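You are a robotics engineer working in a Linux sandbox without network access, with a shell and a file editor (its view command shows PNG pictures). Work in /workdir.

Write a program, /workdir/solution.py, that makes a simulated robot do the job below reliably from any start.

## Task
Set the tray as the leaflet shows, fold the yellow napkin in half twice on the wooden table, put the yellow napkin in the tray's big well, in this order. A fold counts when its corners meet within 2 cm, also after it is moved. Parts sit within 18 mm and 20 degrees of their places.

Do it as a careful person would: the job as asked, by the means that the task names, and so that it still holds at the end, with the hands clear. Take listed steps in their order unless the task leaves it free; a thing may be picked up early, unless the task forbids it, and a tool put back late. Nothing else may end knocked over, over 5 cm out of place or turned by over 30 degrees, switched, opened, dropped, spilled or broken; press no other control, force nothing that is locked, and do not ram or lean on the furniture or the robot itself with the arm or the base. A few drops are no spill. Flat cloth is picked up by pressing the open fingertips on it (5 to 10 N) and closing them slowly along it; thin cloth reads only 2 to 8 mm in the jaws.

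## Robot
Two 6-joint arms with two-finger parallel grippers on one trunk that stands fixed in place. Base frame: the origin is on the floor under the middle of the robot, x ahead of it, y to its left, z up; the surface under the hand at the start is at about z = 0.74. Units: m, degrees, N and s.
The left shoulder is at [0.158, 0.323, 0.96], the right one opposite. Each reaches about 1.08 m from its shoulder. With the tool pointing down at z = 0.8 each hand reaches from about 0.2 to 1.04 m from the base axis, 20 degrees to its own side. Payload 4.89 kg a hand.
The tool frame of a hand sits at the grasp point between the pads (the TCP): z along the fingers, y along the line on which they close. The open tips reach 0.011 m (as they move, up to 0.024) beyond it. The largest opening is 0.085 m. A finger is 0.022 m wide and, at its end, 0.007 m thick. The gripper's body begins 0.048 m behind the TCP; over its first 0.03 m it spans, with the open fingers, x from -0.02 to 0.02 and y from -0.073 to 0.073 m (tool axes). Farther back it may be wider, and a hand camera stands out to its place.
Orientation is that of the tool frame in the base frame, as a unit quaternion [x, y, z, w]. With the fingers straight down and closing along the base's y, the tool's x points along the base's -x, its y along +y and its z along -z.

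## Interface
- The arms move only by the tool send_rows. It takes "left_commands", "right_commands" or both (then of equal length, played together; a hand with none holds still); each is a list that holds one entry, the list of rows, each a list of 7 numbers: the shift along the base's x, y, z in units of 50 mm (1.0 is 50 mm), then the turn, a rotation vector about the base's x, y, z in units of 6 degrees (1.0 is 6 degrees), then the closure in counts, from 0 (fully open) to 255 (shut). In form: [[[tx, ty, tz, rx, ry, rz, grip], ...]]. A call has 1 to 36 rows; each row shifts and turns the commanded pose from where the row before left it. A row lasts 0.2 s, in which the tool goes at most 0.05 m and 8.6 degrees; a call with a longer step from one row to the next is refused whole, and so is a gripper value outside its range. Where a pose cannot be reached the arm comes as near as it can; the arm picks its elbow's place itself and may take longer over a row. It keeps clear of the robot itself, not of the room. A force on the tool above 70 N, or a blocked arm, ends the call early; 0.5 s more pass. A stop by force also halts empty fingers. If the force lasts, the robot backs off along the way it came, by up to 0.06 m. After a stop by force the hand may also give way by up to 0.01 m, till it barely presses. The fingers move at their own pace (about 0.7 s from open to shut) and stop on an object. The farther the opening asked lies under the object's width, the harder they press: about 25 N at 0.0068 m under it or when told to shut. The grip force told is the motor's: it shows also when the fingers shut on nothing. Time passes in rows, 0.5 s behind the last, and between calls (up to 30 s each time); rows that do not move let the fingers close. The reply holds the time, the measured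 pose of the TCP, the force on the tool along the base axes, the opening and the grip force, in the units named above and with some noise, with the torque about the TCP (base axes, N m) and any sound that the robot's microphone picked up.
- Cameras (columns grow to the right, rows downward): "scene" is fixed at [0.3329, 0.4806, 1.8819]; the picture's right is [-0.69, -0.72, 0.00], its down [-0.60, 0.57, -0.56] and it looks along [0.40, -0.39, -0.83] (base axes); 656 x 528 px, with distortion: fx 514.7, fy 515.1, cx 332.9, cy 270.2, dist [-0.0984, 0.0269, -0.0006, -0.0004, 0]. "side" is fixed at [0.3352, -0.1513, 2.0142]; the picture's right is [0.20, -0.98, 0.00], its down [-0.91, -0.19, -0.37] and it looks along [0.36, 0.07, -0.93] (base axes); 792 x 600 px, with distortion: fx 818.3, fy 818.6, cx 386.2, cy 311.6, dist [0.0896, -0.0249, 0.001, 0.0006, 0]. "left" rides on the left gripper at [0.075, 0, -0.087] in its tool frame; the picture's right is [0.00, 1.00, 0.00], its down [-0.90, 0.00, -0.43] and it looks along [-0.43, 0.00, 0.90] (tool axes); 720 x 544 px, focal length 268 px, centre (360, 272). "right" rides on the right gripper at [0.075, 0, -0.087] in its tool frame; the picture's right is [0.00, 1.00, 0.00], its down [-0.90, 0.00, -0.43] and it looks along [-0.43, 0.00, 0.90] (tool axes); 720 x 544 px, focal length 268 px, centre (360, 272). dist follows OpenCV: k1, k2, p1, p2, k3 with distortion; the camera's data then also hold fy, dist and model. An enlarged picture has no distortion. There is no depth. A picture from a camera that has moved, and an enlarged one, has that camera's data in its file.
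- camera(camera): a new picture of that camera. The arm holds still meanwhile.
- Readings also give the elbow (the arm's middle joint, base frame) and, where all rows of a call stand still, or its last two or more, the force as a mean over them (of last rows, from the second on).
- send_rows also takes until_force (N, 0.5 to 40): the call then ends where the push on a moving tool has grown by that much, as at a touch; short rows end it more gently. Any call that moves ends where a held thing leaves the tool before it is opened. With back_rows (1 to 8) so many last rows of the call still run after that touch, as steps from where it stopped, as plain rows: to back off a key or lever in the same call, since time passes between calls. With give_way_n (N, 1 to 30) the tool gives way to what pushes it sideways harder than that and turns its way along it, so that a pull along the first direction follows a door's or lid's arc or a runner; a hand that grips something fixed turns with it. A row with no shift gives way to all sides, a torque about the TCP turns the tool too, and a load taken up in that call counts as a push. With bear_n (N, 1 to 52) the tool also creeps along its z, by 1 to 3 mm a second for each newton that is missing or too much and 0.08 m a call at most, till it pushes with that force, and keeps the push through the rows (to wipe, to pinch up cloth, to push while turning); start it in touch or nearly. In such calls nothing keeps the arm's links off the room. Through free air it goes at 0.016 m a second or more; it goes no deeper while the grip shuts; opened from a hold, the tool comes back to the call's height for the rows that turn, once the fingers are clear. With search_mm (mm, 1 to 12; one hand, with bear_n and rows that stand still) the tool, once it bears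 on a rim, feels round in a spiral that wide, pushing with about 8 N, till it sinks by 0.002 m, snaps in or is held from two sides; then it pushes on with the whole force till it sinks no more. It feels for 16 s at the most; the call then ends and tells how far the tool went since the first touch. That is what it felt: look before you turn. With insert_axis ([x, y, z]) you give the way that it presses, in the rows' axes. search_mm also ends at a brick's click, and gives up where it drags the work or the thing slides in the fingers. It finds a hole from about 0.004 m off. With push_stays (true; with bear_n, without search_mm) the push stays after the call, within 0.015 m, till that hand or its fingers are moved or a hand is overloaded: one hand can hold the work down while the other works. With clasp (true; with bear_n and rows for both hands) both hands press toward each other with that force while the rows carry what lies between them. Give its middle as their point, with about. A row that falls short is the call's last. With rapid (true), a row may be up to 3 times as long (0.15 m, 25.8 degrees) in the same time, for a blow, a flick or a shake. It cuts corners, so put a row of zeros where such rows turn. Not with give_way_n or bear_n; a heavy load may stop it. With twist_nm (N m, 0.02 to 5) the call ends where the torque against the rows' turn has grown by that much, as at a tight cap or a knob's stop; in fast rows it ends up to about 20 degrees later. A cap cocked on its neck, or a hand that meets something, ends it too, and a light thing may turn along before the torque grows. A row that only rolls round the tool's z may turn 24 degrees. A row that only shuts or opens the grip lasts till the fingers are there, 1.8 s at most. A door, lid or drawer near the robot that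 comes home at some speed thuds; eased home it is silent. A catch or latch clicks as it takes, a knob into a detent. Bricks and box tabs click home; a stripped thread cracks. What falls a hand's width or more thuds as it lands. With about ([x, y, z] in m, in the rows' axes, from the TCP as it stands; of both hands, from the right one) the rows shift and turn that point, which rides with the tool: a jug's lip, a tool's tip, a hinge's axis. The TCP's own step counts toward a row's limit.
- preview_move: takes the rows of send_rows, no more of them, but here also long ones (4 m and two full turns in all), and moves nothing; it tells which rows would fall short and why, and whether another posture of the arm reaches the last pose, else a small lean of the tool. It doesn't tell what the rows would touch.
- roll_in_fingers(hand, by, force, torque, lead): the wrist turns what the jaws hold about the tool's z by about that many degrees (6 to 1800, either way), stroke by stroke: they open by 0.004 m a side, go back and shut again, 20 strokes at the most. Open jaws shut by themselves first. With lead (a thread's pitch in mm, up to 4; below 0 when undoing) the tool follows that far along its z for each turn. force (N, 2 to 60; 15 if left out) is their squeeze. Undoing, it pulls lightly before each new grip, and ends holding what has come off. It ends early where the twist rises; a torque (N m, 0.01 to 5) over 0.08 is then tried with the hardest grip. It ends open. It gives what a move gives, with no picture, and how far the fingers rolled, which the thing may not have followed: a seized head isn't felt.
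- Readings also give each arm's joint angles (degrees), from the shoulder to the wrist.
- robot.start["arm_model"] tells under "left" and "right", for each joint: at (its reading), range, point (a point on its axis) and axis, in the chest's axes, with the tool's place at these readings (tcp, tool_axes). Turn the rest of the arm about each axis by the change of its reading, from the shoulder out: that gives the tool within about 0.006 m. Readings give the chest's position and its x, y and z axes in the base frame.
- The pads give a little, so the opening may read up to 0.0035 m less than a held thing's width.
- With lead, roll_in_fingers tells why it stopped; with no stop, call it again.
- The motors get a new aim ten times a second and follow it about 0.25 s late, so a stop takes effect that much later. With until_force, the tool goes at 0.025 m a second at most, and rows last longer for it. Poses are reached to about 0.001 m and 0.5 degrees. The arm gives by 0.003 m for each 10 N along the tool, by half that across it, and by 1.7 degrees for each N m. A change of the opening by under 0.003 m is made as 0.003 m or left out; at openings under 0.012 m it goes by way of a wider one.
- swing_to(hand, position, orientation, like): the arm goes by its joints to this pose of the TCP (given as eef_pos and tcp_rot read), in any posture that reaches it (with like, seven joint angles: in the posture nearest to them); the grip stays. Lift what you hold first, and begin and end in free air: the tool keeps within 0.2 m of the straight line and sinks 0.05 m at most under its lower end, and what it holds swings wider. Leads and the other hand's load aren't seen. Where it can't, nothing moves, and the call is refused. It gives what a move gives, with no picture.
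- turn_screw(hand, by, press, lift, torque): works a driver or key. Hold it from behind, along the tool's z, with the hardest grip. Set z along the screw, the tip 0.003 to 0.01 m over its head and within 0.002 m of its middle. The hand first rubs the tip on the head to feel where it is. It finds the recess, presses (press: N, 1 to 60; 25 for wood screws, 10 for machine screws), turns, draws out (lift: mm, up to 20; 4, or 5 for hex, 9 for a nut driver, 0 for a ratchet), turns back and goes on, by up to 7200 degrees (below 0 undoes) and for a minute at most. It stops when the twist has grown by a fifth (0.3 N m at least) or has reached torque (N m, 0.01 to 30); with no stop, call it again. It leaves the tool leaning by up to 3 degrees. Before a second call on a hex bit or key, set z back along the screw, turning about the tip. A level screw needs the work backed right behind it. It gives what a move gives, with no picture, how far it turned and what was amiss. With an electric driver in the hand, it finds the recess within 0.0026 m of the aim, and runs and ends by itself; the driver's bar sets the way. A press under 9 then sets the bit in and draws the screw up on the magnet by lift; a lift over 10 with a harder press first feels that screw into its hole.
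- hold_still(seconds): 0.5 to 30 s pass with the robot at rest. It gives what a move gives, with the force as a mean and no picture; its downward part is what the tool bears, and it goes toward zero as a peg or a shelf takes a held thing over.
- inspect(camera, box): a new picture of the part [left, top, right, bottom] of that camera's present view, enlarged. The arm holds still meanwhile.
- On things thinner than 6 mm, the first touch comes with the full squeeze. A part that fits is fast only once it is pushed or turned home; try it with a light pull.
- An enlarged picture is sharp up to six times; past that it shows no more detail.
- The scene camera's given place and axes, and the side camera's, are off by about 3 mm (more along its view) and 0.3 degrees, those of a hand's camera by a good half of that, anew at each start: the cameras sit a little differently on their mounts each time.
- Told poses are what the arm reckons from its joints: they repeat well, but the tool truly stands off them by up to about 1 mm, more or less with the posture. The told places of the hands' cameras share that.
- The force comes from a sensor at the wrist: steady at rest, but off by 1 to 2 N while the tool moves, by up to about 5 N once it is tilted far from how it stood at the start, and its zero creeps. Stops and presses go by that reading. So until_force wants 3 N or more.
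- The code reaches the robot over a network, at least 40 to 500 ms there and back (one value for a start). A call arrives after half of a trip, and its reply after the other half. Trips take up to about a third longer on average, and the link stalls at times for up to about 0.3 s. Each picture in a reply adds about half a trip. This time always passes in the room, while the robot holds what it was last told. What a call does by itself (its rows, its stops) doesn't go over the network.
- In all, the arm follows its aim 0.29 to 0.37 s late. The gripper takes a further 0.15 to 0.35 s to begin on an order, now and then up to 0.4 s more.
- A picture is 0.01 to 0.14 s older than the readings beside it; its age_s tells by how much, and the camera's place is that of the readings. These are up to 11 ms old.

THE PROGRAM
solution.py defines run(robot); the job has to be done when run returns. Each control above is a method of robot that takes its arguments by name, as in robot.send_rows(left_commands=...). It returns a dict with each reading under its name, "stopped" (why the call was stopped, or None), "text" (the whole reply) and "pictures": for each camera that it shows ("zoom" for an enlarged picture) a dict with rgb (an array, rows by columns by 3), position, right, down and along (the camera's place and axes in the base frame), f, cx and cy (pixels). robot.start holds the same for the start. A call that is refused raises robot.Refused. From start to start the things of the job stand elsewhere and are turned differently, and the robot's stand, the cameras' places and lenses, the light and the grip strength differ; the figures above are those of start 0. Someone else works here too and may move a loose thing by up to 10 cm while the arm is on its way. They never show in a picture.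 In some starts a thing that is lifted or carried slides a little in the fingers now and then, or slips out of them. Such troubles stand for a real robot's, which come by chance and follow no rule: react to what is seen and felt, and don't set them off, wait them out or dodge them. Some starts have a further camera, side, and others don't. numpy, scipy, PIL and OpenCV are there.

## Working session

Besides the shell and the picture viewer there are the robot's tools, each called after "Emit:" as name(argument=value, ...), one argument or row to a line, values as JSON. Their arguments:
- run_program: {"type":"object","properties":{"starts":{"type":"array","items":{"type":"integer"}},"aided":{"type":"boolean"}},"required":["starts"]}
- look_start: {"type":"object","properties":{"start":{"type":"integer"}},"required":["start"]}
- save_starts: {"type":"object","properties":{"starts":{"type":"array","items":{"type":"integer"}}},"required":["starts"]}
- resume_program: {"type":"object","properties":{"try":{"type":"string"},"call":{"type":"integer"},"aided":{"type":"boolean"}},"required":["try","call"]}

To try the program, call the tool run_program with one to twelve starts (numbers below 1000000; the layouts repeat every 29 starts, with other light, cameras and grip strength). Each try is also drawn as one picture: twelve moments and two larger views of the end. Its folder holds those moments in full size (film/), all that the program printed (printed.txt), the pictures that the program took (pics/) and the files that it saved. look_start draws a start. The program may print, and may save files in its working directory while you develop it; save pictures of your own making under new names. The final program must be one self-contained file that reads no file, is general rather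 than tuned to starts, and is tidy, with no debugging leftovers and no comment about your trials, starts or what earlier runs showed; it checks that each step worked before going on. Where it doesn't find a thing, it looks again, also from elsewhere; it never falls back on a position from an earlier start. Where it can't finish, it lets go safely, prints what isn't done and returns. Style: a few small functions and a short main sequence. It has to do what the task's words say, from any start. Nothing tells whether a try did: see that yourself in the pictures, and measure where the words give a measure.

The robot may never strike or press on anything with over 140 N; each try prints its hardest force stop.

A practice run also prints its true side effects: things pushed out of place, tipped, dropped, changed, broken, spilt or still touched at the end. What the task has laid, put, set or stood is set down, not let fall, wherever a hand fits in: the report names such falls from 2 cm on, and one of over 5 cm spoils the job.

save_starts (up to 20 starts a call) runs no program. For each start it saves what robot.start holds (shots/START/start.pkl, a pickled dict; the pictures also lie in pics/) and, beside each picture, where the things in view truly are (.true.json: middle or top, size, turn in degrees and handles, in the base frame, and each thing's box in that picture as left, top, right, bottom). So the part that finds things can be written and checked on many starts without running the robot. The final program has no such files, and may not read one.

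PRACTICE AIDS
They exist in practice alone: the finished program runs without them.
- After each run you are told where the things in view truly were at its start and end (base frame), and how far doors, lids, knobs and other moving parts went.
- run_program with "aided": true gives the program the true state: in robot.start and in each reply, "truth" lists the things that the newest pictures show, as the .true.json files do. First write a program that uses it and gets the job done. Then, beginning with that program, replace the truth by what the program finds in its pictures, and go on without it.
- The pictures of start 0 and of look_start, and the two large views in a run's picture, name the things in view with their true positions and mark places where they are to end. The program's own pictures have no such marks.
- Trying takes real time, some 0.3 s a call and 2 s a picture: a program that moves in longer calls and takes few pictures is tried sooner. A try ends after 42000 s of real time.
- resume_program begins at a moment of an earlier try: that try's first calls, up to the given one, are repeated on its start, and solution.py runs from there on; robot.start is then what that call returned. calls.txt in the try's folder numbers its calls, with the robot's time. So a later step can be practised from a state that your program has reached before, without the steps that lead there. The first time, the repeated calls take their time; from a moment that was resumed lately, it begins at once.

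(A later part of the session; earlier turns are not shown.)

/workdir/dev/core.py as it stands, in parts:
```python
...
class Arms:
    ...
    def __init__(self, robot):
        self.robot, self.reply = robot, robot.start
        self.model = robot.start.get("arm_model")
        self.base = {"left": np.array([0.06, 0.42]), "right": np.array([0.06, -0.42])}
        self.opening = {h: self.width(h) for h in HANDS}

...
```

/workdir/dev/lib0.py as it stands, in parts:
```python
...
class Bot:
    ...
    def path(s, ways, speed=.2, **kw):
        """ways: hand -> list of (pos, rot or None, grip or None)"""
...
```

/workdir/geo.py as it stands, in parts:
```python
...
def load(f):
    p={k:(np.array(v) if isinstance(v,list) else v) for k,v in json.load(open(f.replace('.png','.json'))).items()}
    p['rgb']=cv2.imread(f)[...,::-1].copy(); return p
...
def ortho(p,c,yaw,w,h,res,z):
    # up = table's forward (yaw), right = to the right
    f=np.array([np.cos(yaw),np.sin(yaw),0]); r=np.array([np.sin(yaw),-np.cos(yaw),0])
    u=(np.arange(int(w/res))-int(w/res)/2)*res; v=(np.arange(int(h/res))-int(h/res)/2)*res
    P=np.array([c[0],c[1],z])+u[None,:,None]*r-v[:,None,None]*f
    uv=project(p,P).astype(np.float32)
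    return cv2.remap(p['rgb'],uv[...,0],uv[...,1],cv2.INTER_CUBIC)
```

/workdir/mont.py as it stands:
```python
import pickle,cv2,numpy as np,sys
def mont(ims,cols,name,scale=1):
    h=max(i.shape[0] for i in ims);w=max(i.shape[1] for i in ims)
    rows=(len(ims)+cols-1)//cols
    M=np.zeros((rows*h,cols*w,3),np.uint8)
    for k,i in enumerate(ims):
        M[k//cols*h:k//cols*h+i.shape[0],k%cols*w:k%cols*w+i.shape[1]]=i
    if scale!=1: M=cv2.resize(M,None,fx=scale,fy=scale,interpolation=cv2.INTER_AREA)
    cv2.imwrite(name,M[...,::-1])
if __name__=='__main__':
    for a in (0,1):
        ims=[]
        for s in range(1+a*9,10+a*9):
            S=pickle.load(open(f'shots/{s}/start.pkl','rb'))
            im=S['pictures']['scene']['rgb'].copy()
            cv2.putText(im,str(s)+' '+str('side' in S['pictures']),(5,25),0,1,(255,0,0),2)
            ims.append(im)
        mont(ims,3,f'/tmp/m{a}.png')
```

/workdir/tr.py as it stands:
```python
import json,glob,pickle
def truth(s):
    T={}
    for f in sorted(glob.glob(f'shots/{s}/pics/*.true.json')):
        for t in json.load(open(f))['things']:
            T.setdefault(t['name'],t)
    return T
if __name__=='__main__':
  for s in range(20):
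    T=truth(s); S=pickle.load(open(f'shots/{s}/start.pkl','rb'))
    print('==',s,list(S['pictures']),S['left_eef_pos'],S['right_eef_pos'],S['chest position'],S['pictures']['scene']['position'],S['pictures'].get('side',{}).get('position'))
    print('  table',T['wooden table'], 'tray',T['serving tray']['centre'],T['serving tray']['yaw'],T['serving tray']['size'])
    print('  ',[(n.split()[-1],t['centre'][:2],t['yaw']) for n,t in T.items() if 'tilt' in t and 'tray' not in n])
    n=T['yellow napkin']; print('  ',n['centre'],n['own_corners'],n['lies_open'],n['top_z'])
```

View /tmp/a.png

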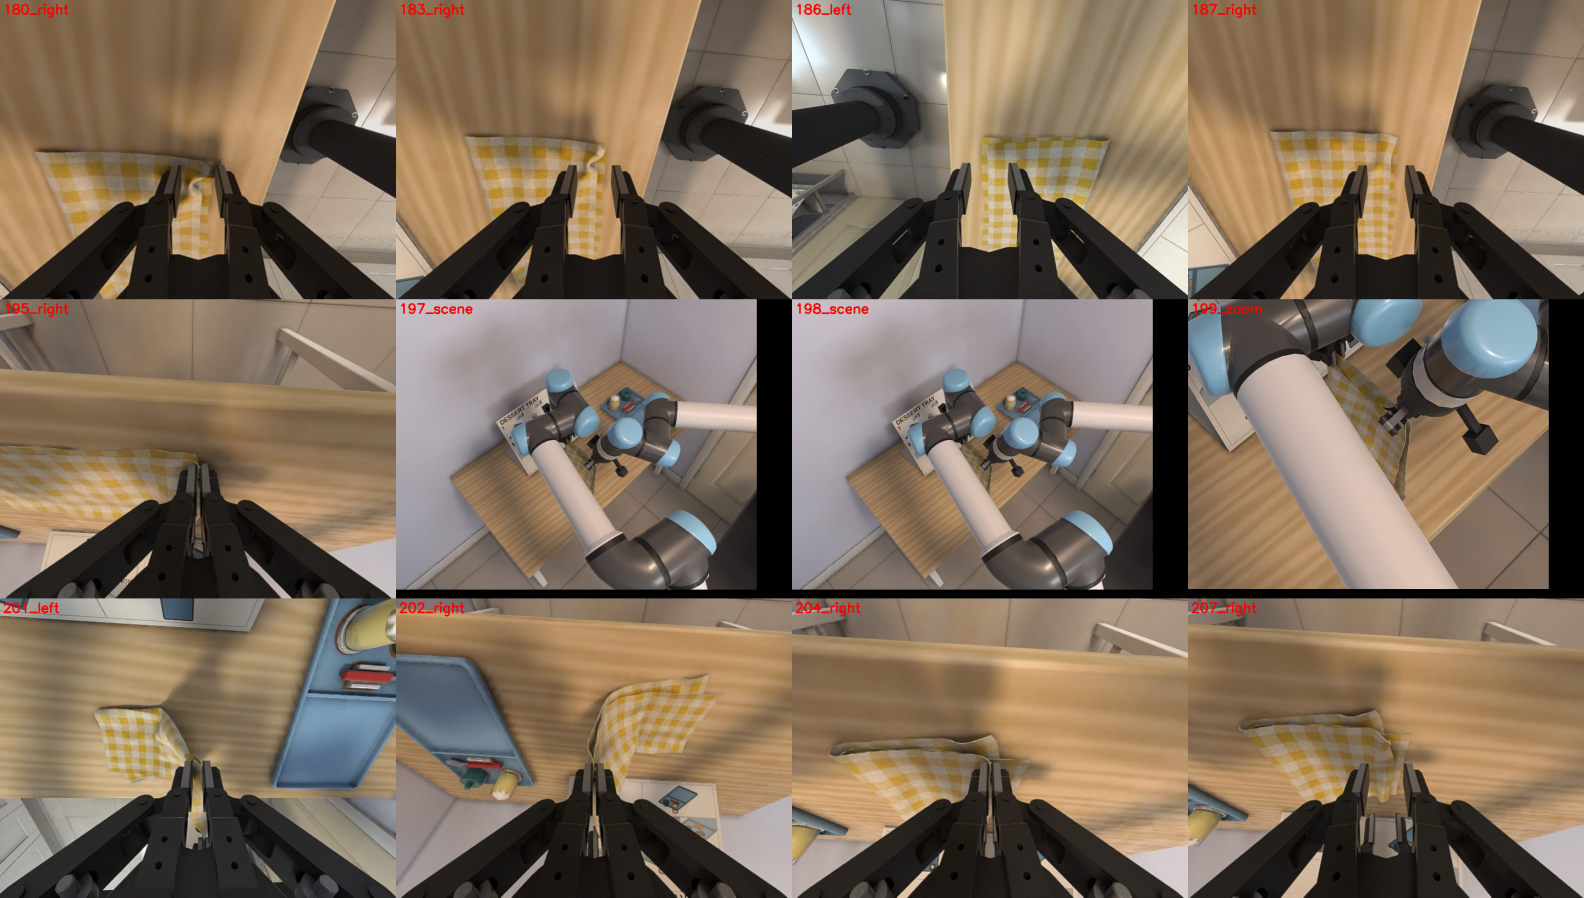

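```bash
cd /workdir; cat > lay.py <<'E'
from tr import *
import numpy as np
def frame(T):
    t=T['serving tray']; yaw=np.radians(t['yaw']+90); o=np.array(t['centre'][:2])
    f=np.array([np.cos(yaw),np.sin(yaw)]); l=np.array([-f[1],f[0]])
    return lambda p: np.array([(np.array(p[:2])-o)@f,(np.array(p[:2])-o)@l]).round(2).tolist()
if __name__=='__main__':
  for s in range(20):
    T=truth(s); F=frame(T)
    print(s,T['serving tray']['centre'][:2],T['serving tray']['yaw'],'nap',[F(c) for c in T['yellow napkin']['own_corners']], [(n.split()[-1][:2],*F(t['centre'])) for n,t in T.items() if 'tilt' in t and 'tray' not in n])
E
python3 lay.py; python3 -c "
from tr import *
T=truth(0)
for k,v in T.items(): print(k,v)
" | cut -c1-600
```

```text
0 [0.825, -0.42] -90.0 nap [[0.01, 0.3], [0.04, 0.26], [-0.07, 0.15], [-0.09, 0.4]] [('sa', 0.04, 0.46), ('gl', 0.1, 0.82), ('po', -0.08, 0.68), ('re', 0.01, 0.64), ('li', -0.15, 0.54), ('sp', 0.07, 0.67)]
1 [0.825, -0.42] -90.0 nap [[0.02, 0.32], [0.07, 0.25], [-0.01, 0.17], [-0.11, 0.38]] [('sa', 0.09, 0.74), ('gl', -0.16, 0.54), ('po', -0.08, 0.79), ('re', -0.01, 0.5), ('li', -0.14, 0.66), ('sp', 0.09, 0.61)]
2 [0.825, -0.37] -90.0 nap [[-0.03, 0.36], [0.01, 0.29], [-0.1, 0.2], [-0.16, 0.45]] [('sa', 0.12, 0.7), ('gl', -0.11, 0.54), ('po', -0.13, 0.66), ('re', 0.06, 0.53), ('li', 0.11, 0.3), ('sp', -0.04, 0.79)]
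3 [0.393, -0.774] -135.0 nap [[-0.05, 0.37], [-0.01, 0.29], [-0.08, 0.23], [-0.18, 0.43]] [('sa', -0.0, 0.48), ('gl', -0.14, 0.52), ('po', -0.12, 0.74), ('re', -0.04, 0.57), ('li', 0.03, 0.82), ('sp', 0.06, 0.67)]
4 [0.825, -0.42] -90.0 nap [[0.01, 0.33], [0.08, 0.3], [0.03, 0.2], [-0.14, 0.36]] [('sa', -0.07, 0.53), ('gl', -0.01, 0.72), ('po', -0.15, 0.77), ('re', -0.08, 0.66), ('li', 0.08, 0.54), ('sp', 0.13, 0.76)]
5 [0.825, -0.32] -90.0 nap [[-0.01, 0.34], [0.04, 0.27], [-0.05, 0.17], [-0.11, 0.4]] [('sa', 0.05, 0.52), ('gl', -0.17, 0.51), ('po', -0.04, 0.5), ('re', -0.06, 0.6), ('li', -0.09, 0.68), ('sp', 0.07, 0.67)]
6 [0.825, -0.32] -90.0 nap [[-0.02, 0.34], [0.0, 0.27], [-0.07, 0.16], [-0.17, 0.39]] [('sa', 0.1, 0.46), ('gl', -0.09, 0.78), ('po', -0.02, 0.51), ('re', -0.13, 0.56), ('li', 0.05, 0.64), ('sp', 0.07, 0.71)]
7 [0.825, -0.42] -90.0 nap [[-0.04, 0.34], [0.01, 0.26], [-0.08, 0.19], [-0.15, 0.41]] [('sa', 0.06, 0.54), ('gl', -0.11, 0.54), ('po', -0.11, 0.67), ('re', 0.12, 0.42), ('li', -0.12, 0.79), ('sp', 0.07, 0.67)]
8 [0.875, -0.37] -90.0 nap [[-0.01, 0.34], [0.06, 0.3], [0.03, 0.19], [-0.15, 0.37]] [('sa', 0.08, 0.56), ('gl', -0.06, 0.7), ('po', -0.11, 0.58), ('re', -0.02, 0.48), ('li', -0.16, 0.69), ('sp', 0.05, 0.73)]
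9 [0.825, -0.37] -90.0 nap [[-0.01, 0.32], [0.02, 0.25], [-0.02, 0.16], [-0.14, 0.36]] [('sa', 0.1, 0.47), ('gl', -0.16, 0.53), ('po', -0.06, 0.66), ('re', -0.01, 0.55), ('li', 0.09, 0.6), ('sp', 0.2, 0.77)]
10 [0.875, -0.42] -90.0 nap [[-0.04, 0.33], [0.0, 0.26], [-0.07, 0.19], [-0.13, 0.41]] [('sa', 0.08, 0.48), ('gl', 0.0, 0.77), ('po', -0.17, 0.65), ('re', -0.1, 0.57), ('li', -0.11, 0.73), ('sp', 0.07, 0.69)]
11 [0.825, -0.32] -90.0 nap [[-0.02, 0.38], [0.03, 0.33], [-0.07, 0.28], [-0.13, 0.48]] [('sa', 0.03, 0.47), ('gl', -0.16, 0.59), ('po', 0.06, 0.72), ('re', 0.26, 0.64), ('li', -0.05, 0.62), ('sp', -0.14, 0.71)]
12 [0.393, -0.774] -135.0 nap [[-0.02, 0.32], [0.01, 0.22], [-0.1, 0.18], [-0.13, 0.41]] [('sa', 0.06, 0.47), ('gl', -0.04, 0.49), ('po', -0.09, 0.6), ('re', 0.05, 0.56), ('li', -0.1, 0.79), ('sp', 0.04, 0.72)]
13 [0.825, -0.42] -90.0 nap [[-0.03, 0.35], [0.02, 0.28], [-0.05, 0.25], [-0.16, 0.43]] [('sa', 0.07, 0.56), ('gl', -0.15, 0.58), ('po', -0.15, 0.79), ('re', 0.1, 0.31), ('li', 0.04, 0.76), ('sp', -0.04, 0.57)]
14 [0.825, -0.37] -90.0 nap [[0.04, 0.36], [0.08, 0.29], [0.01, 0.2], [-0.11, 0.41]] [('sa', -0.16, 0.63), ('gl', -0.04, 0.72), ('po', -0.05, 0.62), ('re', -0.04, 0.52), ('li', -0.16, 0.72), ('sp', 0.11, 0.68)]
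15 [0.875, -0.37] -90.0 nap [[-0.03, 0.34], [0.01, 0.26], [-0.06, 0.21], [-0.17, 0.39]] [('sa', 0.16, 0.69), ('gl', 0.05, 0.52), ('po', -0.16, 0.74), ('re', -0.06, 0.54), ('li', -0.14, 0.61), ('sp', 0.05, 0.72)]
16 [0.825, -0.42] -90.0 nap [[-0.04, 0.38], [0.02, 0.33], [-0.08, 0.26], [-0.15, 0.46]] [('sa', 0.11, 0.42), ('gl', -0.11, 0.56), ('po', -0.12, 0.76), ('re', -0.08, 0.66), ('li', 0.0, 0.52), ('sp', 0.17, 0.76)]
17 [0.825, -0.42] -90.0 nap [[0.06, 0.4], [0.06, 0.31], [0.01, 0.27], [-0.03, 0.49]] [('sa', 0.03, 0.48), ('gl', -0.09, 0.62), ('po', -0.18, 0.64), ('re', 0.06, 0.56), ('li', -0.07, 0.76), ('sp', 0.05, 0.71)]
18 [0.393, -0.774] -135.0 nap [[-0.05, 0.31], [0.0, 0.25], [-0.09, 0.21], [-0.16, 0.39]] [('sa', -0.0, 0.47), ('gl', -0.16, 0.55), ('po', 0.02, 0.76), ('re', -0.01, 0.67), ('li', -0.02, 0.59), ('sp', 0.17, 0.7)]
19 [0.393, -0.774] -135.0 nap [[0.0, 0.37], [0.06, 0.3], [-0.04, 0.28], [-0.1, 0.45]] [('sa', 0.06, 0.56), ('gl', -0.14, 0.64), ('po', -0.08, 0.76), ('re', -0.03, 0.48), ('li', 0.05, 0.81), ('sp', 0.12, 0.7)]
small saucer {'name': 'small saucer', 'centre': [0.862, 0.045, 0.745], 'size': [0.06, 0.06, 0.009], 'yaw': 106.0, 'tilt': 0, 'foot_top_z': [0.74, 0.749]}
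small pudding glass {'name': 'small pudding glass', 'centre': [0.929, 0.396, 0.774], 'size': [0.056, 0.056, 0.068], 'yaw': 19.0, 'tilt': 0, 'foot_top_z': [0.74, 0.808], 'box': [251, 458, 280, 482]}
crumb pot {'name': 'crumb pot', 'centre': [0.743, 0.264, 0.757], 'size': [0.054, 0.054, 0.035], 'yaw': -49.0, 'tilt': 0, 'foot_top_z': [0.74, 0.775]}
spoon rest {'name': 'spoon rest', 'centre': [0.832, 0.219, 0.746], 'size': [0.056, 0.036, 0.013], 'yaw': -71.0, 'tilt': 0, 'foot_top_z': [0.74, 0.753]}
crumb pot lid {'name': 'crumb pot lid', 'centre': [0.679, 0.119, 0.753], 'size': [0.054, 0.054, 0.026], 'yaw': -175.0, 'tilt': 0, 'foot_top_z': [0.74, 0.766], 'box': [61, 365, 98, 390]}
red sundae spoon {'name': 'red sundae spoon', 'centre': [0.897, 0.249, 0.746], 'size': [0.141, 0.028, 0.012], 'yaw': -88.0, 'tilt': 0, 'foot_top_z': [0.74, 0.752]}
yellow napkin {'name': 'yellow napkin', 'centre': [0.794, -0.132, 0.757], 'corners': [[0.737, -0.022, 0.742], [0.667, -0.151, 0.76], [0.75, -0.274, 0.741], [0.89, -0.097, 0.768]], 'top_z': 0.8, 'own_corners': [[0.835, -0.115, 0.741], [0.862, -0.163, 0.75], [0.75, -0.274, 0.741], [0.737, -0.022, 0.742]], 'lies_open': 0.34, 'box': [0, 393, 33, 470]}
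wooden table {'name': 'wooden table', 'top': [0.898, -0.095, 0.74], 'size': [1.17, 0.575], 'yaw': -90.0}
tray's big well {'name': "tray's big well", 'top': [0.753, -0.42, 0.745], 'size': [0.208, 0.204], 'yaw': -90.0}
serving tray {'name': 'serving tray', 'centre': [0.825, -0.42, 0.749], 'size': [0.22, 0.36, 0.018], 'yaw': -90.0, 'tilt': 0, 'foot_top_z': [0.74, 0.758]}
```

```bash
cd /workdir; cat > /tmp/n.py <<'E'
import sys; sys.path.insert(0,'/workdir')
from tr import *; from geo import *; from mont import mont
ims=[]
for s in range(20):
    T=truth(s); n=T['yellow napkin']; yaw=np.radians(T['serving tray']['yaw']+90)
    best=None
    for cam in ('side','right','scene','left'):
        try: p=load(f'shots/{s}/pics/000_{cam}.png')
        except Exception as e: continue
        o=ortho(p,n['centre'],yaw,.36,.32,.001,.742)
        hsv=cv2.cvtColor(o,cv2.COLOR_RGB2HSV)
        sc=((hsv[...,0]>19)&(hsv[...,0]<36)&(hsv[...,1]>110)).sum()*(1.3 if cam=='side' else 1)
        if best is None or sc>best[0]: best=(sc,o,cam)
    o=best[1].copy()
    for k,c in enumerate(n['own_corners']):
        d=np.array(c[:2])-n['centre'][:2]
        cv2.putText(o,str(k),(int(180+(d[0]*np.sin(yaw)-d[1]*np.cos(yaw))*1000)-4,int(160-(d[0]*np.cos(yaw)+d[1]*np.sin(yaw))*1000)+4),0,.45,(255,0,0),1)
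    cv2.putText(o,f'{s} {best[2]}',(5,20),0,.7,(255,0,0),2); ims.append(o)
mont(ims,5,'/tmp/a.png')
E
python3 /tmp/n.py; ls shots/1/pics
```

```text
000_left.json
000_left.png
000_left.true.json
000_right.json
000_right.png
000_right.true.json
000_scene.json
000_scene.png
000_scene.true.json
000_side.json
000_side.png
000_side.true.json
```

View /tmp/a.png

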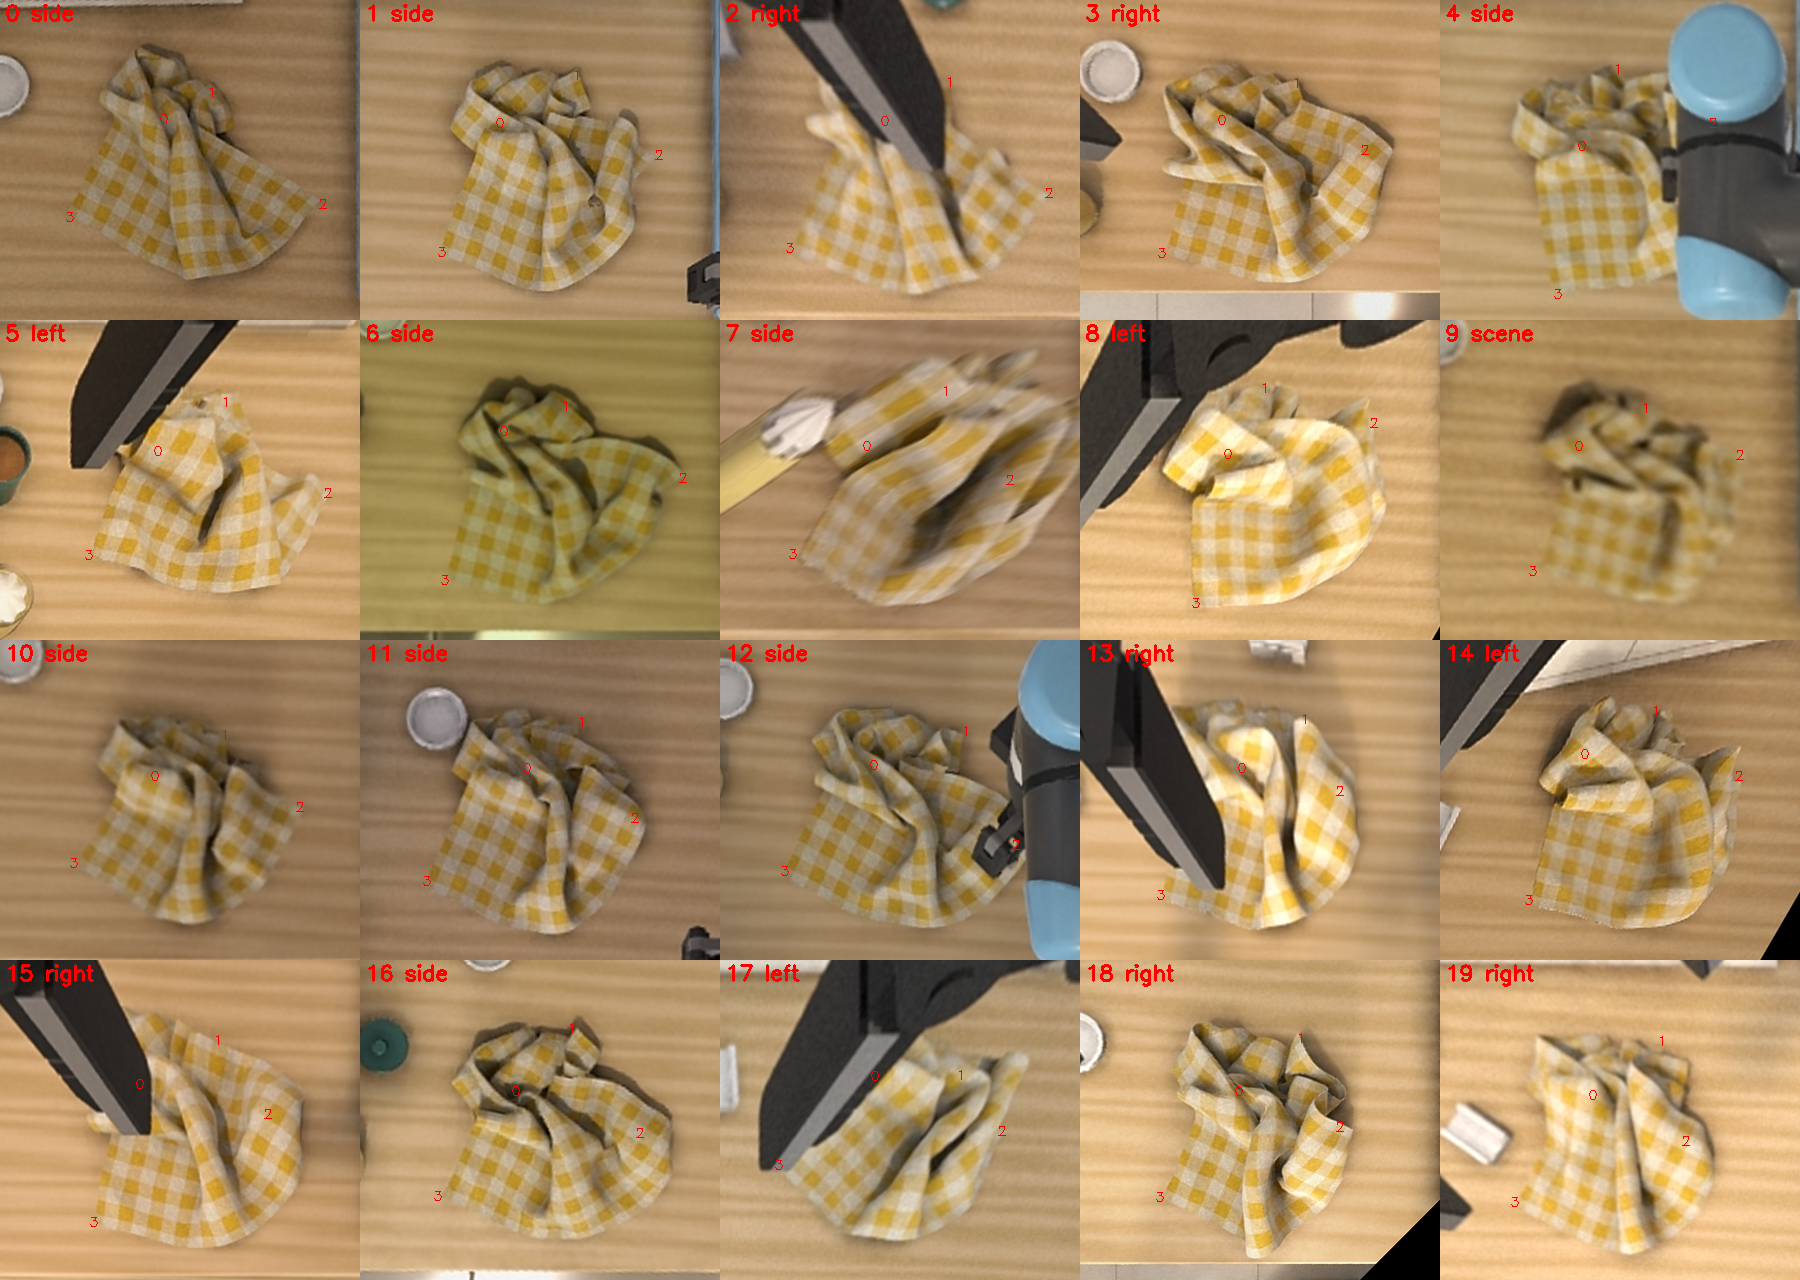

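```bash
cd /workdir; cat > /tmp/n.py <<'E'
import sys; sys.path.insert(0,'/workdir')
import pickle,cv2
from mont import mont
L=pickle.load(open('runs/004_start0/log.pkl','rb'))
print([(i,l['tag'],l['cam']) for i,l in enumerate(L)])
sel=[l for l in L if l['tag'] in('survey','end')]+[l for l in L if l['tag'].startswith('pre')][:8]
ims=[]
for l in sel:
    im=l['pic']['rgb'].copy(); cv2.putText(im,l['tag']+' '+l['cam'],(5,25),0,.8,(255,0,0),2); ims.append(im)
mont(ims,4,'/tmp/a.png',.68)
E
python3 /tmp/n.py
```

```text
[(0, 'survey', 'right'), (1, 'survey', 'right'), (2, 'survey', 'left'), (3, 'pre_saucer', 'right'), (4, 'grip_saucer', 'right'), (5, 'held_saucer', 'right'), (6, 'put_saucer', 'right'), (7, 'pre_glass', 'left'), (8, 'grip_glass', 'left'), (9, 'held_glass', 'left'), (10, 'put_glass', 'left'), (11, 'pre_glass', 'right'), (12, 'grip_glass', 'right'), (13, 'held_glass', 'right'), (14, 'put_glass', 'right'), (15, 'pre_pot', 'right'), (16, 'grip_pot', 'right'), (17, 'held_pot', 'right'), (18, 'put_pot', 'right'), (19, 'pre_rest', 'left'), (20, 'grip_rest', 'left'), (21, 'held_rest', 'left'), (22, 'put_rest', 'left'), (23, 'pre_rest', 'right'), (24, 'grip_rest', 'right'), (25, 'held_rest', 'right'), (26, 'put_rest', 'right'), (27, 'pre_lid', 'right'), (28, 'grip_lid', 'right'), (29, 'held_lid', 'right'), (30, 'put_lid', 'right'), (31, 'pre_spoon', 'left'), (32, 'grip_spoon', 'left'), (33, 'held_spoon', 'left'), (34, 'put_spoon', 'left'), (35, 'pre_spoon', 'right'), (36, 'grip_spoon', 'right'), (37, 'held_spoon', 'right'), (38, 'put_spoon', 'right'), (39, 'end', 'right')]
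```

View /tmp/a.png

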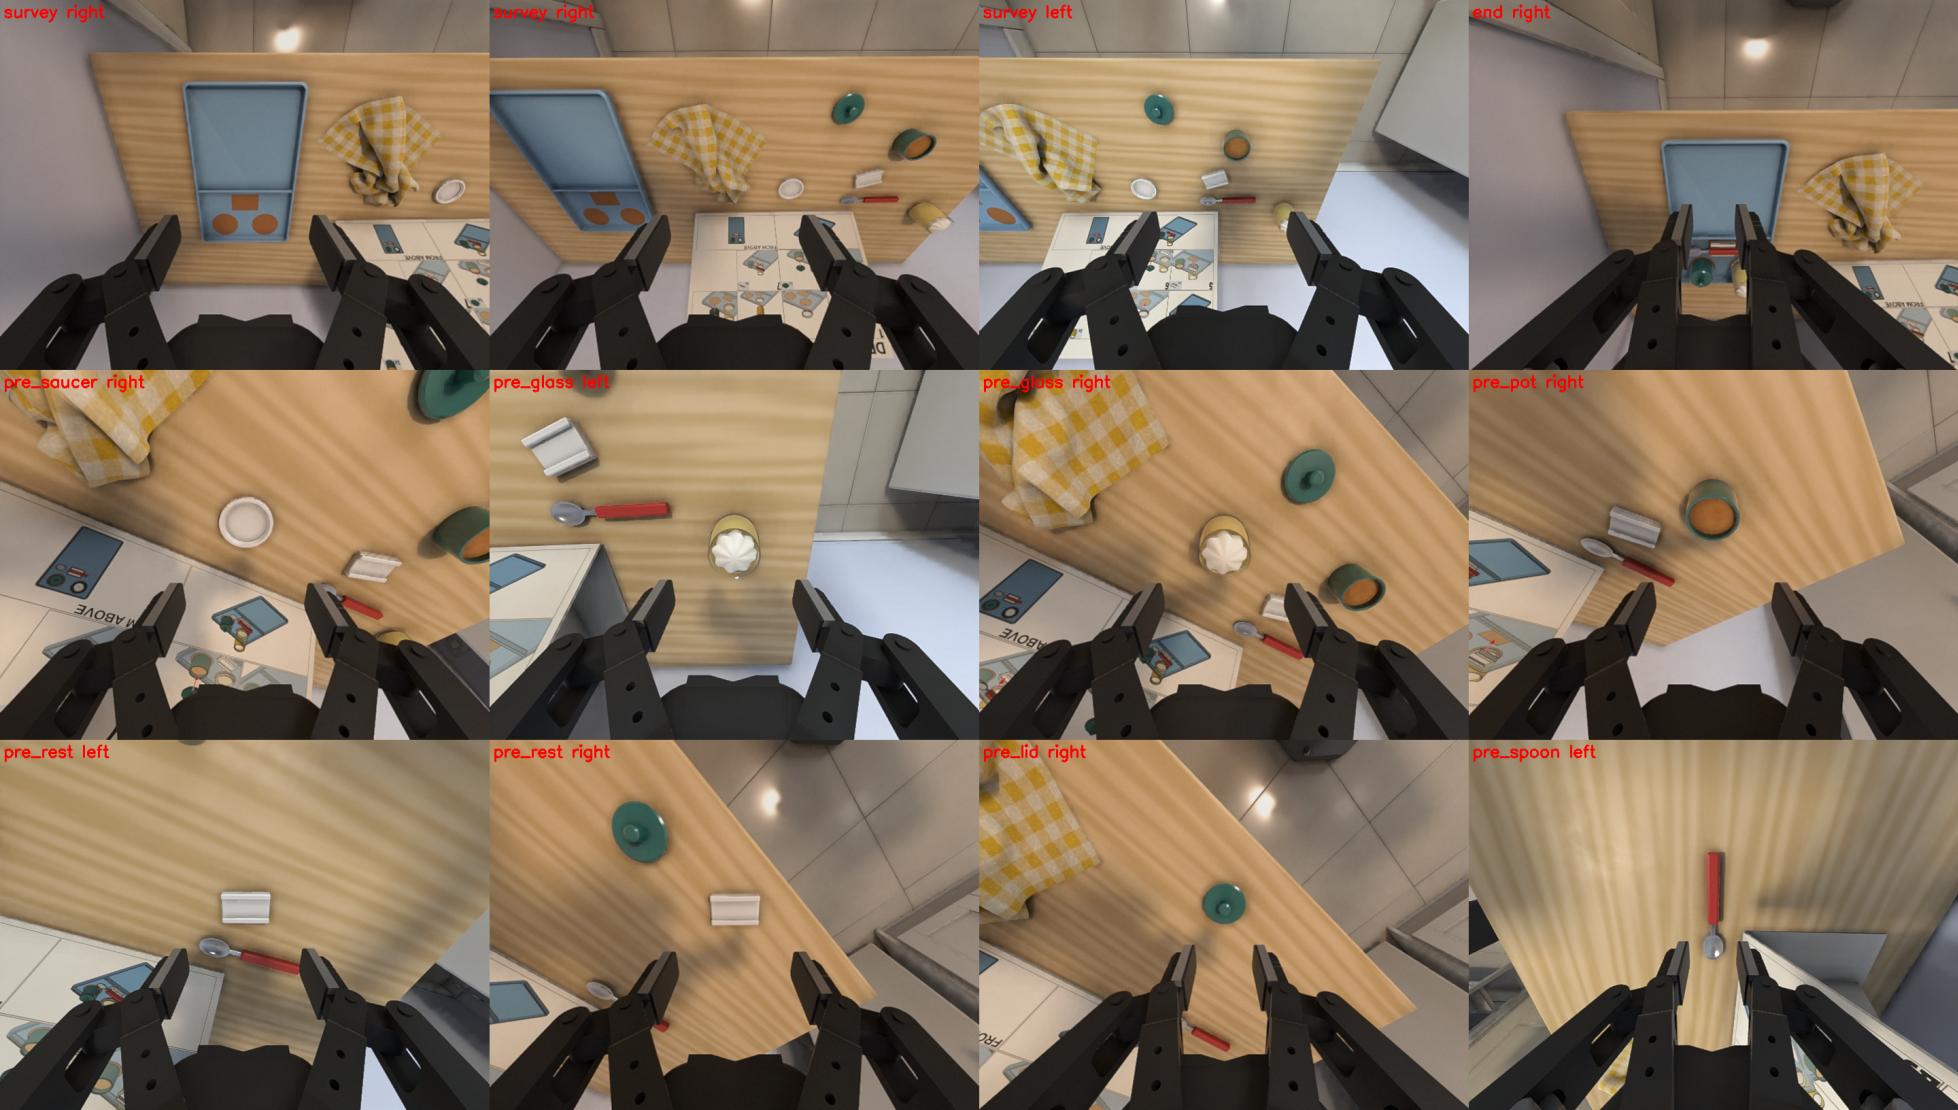

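```bash
cd /workdir; cat > /tmp/n.py <<'E'
import sys; sys.path.insert(0,'/workdir')
import pickle,cv2,numpy as np
from mont import mont
from tr import *
ims=[]
for s in range(20):
    S=pickle.load(open(f'shots/{s}/start.pkl','rb'))
    im=S['pictures']['right']['rgb'].copy(); cv2.putText(im,str(s),(5,45),0,1.6,(255,0,0),3); ims.append(im)
    T=truth(s)
    print(s,S['left_eef_pos'],S['right_eef_pos'],np.round(S['right_tcp_rot'],2),S['chest position'],[ (k,v.get('centre'),v.get('size'),v.get('yaw')) for k,v in T.items() if 'leaf' in k])
mont(ims,5,'/tmp/a.png',.5)
print(S['arm_model'])
L=pickle.load(open('runs/004_start0/log.pkl','rb'))
print({t['name'] for l in L for t in l['truth']})
E
python3 /tmp/n.py; head -c 1500 runs/004_start0/printed.txt
```

```text
0 [0.4058, 0.581, 0.9832] [0.6745, -0.3842, 1.056] [ 0.  1. -0.  0.] [0.0, 0.0, 0.9601] []
1 [0.5328, 0.1748, 1.0803] [0.6205, -0.287, 1.0526] [0. 1. 0. 0.] [0.0001, 0.0, 0.96] []
2 [0.5339, 0.1698, 1.0411] [0.5524, -0.2421, 1.0536] [0. 1. 0. 0.] [-0.0001, 0.0, 0.96] []
3 [0.4439, 0.4316, 1.0502] [0.4907, -0.5565, 1.0451] [-0.  1.  0.  0.] [-0.0001, 0.0001, 0.96] [('tray leaflet', [0.842, -0.678, 0.873], [0.42, 0.193, 0.265], -135.0)]
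4 [0.6788, 0.176, 1.0207] [0.69, -0.2874, 0.9931] [0. 1. 0. 0.] [0.0001, 0.0001, 0.96] []
5 [0.6253, 0.2672, 1.0133] [0.6102, -0.2385, 1.0494] [ 0.  1. -0. -0.] [0.0001, -0.0001, 0.9601] []
6 [0.6125, 0.3166, 1.0837] [0.6522, -0.1939, 1.0514] [0. 1. 0. 0.] [0.0, -0.0, 0.9601] []
7 [0.6427, 0.2076, 1.0698] [0.6334, -0.3689, 0.9887] [ 0.  1.  0. -0.] [0.0, -0.0001, 0.9601] []
8 [0.6195, 0.306, 1.0335] [0.6279, -0.3139, 0.987] [0. 1. 0. 0.] [0.0001, -0.0002, 0.9602] []
9 [0.6588, 0.2008, 1.0091] [0.6772, -0.2767, 1.0116] [0. 1. 0. 0.] [0.0, -0.0, 0.9599] []
10 [0.5986, 0.2683, 1.0768] [0.6195, -0.392, 1.0047] [0. 1. 0. 0.] [-0.0, 0.0001, 0.96] []
11 [0.636, 0.2877, 1.0182] [0.535, -0.1688, 1.0488] [0. 1. 0. 0.] [-0.0002, 0.0001, 0.96] []
12 [0.4666, -0.0823, 1.0338] [0.4115, -0.56, 0.9988] [0. 1. 0. 0.] [0.0001, 0.0001, 0.9601] []
13 [0.651, 0.2191, 1.0113] [0.5244, -0.1976, 0.9888] [-0.  1.  0.  0.] [0.0, 0.0, 0.96] []
14 [0.655, 0.3393, 1.0501] [0.6507, -0.2395, 0.9785] [0. 1. 0. 0.] [0.0002, -0.0001, 0.9601] []
15 [0.559, 0.2517, 1.0778] [0.6327, -0.1924, 0.9892] [0. 1. 0. 0.] [0.0001, 0.0001, 0.9599] []
16 [0.6141, 0.1637, 1.0161] [0.6713, -0.4454, 1.0436] [0. 1. 0. 0.] [-0.0001, -0.0001, 0.9602] []
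17 [0.6294, 0.2537, 1.0169] [0.5717, -0.3323, 0.9783] [0. 1. 0. 0.] [-0.0001, -0.0, 0.96] []
18 [0.5594, -0.0347, 1.0219] [0.5555, -0.5791, 0.9957] [-0.  1. -0.  0.] [-0.0, -0.0002, 0.9598] [('tray leaflet', [0.865, -0.676, 0.873], [0.42, 0.193, 0.265], -136.0)]
19 [0.4415, 0.4342, 1.037] [0.4842, -0.5171, 1.0308] [ 0.  1.  0. -0.] [0.0001, 0.0001, 0.96] [('tray leaflet', [0.837, -0.663, 0.873], [0.42, 0.193, 0.265], -136.0)]
{'left': {'at': [-22.63, -17.04, 0.0, 119.92, 102.87, 89.98, -22.66], 'range': [[-170.0, 170.0], [-95.0, 112.0], [0.0, 0.0], [2.0, 164.0], [-66.0, 273.0], [-170.0, 170.0], [-175.0, 175.0]], 'point': [[0.06, 0.42, 0.0], [0.1131, 0.2926, 0.0], [0.1131, 0.2926, 0.0], [-0.0522, 0.3656, 0.4064], [0.3005, 0.5127, 0.319], [0.3494, 0.3954, 0.319], [0.4416, 0.4339, 0.2189]], 'axis': [[0.0, 0.0, -1.0], [-0.3848, 0.923, 0.0], [0.0, 0.0, 0.0], [-0.3848, 0.923, 0.0], [0.3848, -0.923, 0.0], [0.923, 0.3848, -0.0003], [0.0001, 0.0004, 1.0]], 'slides': [False, False, False, False, False, False, False], 'tcp': [0.4416, 0.4338, 0.0769], 'tool_axes': [[-1.0, 0.0005, 0.0001], [0.0005, 1.0, -0.0004], [-0.0001, -0.0004, -1.0]]}, 'right': {'at': [-30.83, -8.48, 0.0, 114.36, 105.8, 90.03, -30.79], 'range': [[-170.0, 170.0], [-95.0, 112.0], [0.0, 0.0], [2.0, 164.0], [-66.0, 273.0], [-170.0, 170.0], [-175.0, 175.0]], 'point': [[0.06, -0.42, 0.0], [0.1307, -0.3015, 0.0], [0.1307, -0.3015, 0.0], [0.0098, -0.3819, 0.4204], [0.3335, -0.5751, 0.3131], [0.3986, -0.4661, 0.3131], [0.4843, -0.5173, 0.2129]], 'axis': [[0.0, 0.0, 1.0], [0.5125, 0.8587, 0.0], [0.0, 0.0, 0.0], [0.5125, 0.8587, 0.0], [-0.5125, -0.8587, 0.0], [-0.8587, 0.5125, 0.0014], [-0.0014, 0.0003, -1.0]], 'slides': [False, False, False, False, False, False, False], 'tcp': [0.4841, -0.5172, 0.0709], 'tool_axes': [[-1.0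, 0.0008, 0.0014], [0.0008, 1.0, 0.0003], [-0.0014, 0.0003, -1.0]]}}
{'small pudding glass', 'red sundae spoon', 'small saucer', 'spoon rest', 'crumb pot', 'crumb pot lid', 'wooden table', 'serving tray', 'yellow napkin', "tray's big well", 'tray leaflet'}
{'tray leaflet': {'name': 'tray leaflet', 'centre': [1.037, 0.015, 0.873], 'size': [0.42, 0.193, 0.265], 'yaw': -89.0, 'tilt': 0, 'foot_top_z': [0.74, 1.005]}}
saucer right grip 0.0585 [ 0.4 -0.6  0.1] [ 0.86   0.044  0.762 30.105  8.651  5.016]
held 0.0585 {'name': 'small saucer', 'centre': [0.954, -0.37, 0.859], 'size': [0.06, 0.06, 0.009], 'yaw': 75.0, 'tilt': 0, 'foot_top_z': [0.855, 0.864]}
down True [ 2.000e-04  0.000e+00  6.000e-04  2.301e-01  9.850e-02 -9.450e-02] [ 0.2 -0.5 -0.4]
put {'name': 'small saucer', 'centre': [0.955, -0.37, 0.75], 'size': [0.06, 0.06, 0.009], 'yaw': 76.0, 'tilt': 0, 'foot_top_z': [0.745, 0.754]}
glass left grip 0.0555 [0.2 0.5 0.4] [ 0.929  0.396  0.776 -1.582  0.     0.   ]
held 0.0549 {'name': 'small pudding glass', 'centre': [0.785, 0.08, 0.886], 'size': [0.056, 0.056, 0.068], 'yaw': 61.0, 'tilt': 0, 'foot_top_z': [0.852, 0.92]}
down True [ 0.0003 -0.0003 -0.0018  0.1021 -0.1436  0.0753] [ 0.1  0.1 -1.3]
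put {'name': 'small pudding glass', 'centre': [0.786, 0.08, 0.774], 'size': [0.056, 0.056, 0.068], 'yaw': 61.0, 'tilt': 0, 'foot_top_z': [0.74, 0.808]}
glass right grip 0.0549 [-0.7  0.   0.3] [ 0.786  0.08   0.776 34.555  0.     0.   ]
held 0.0549 {'name': 'small pudding glass', 'centre': [0.955, -0.371, 0.893], 'size': [0.056, 0.056, 0.068], 'yaw': 27.0, 'tilt': 0, 'foot_top_z': [0.859, 0.927]}
down True [ 1.000e-04 -7.000e-04 -3.000e-04  2.292e-01 -2.299e-01  3.433e-01] [-0.3  0.3 -2. ]
put {'name': 'small pudding glass', 'centre': [0.
```

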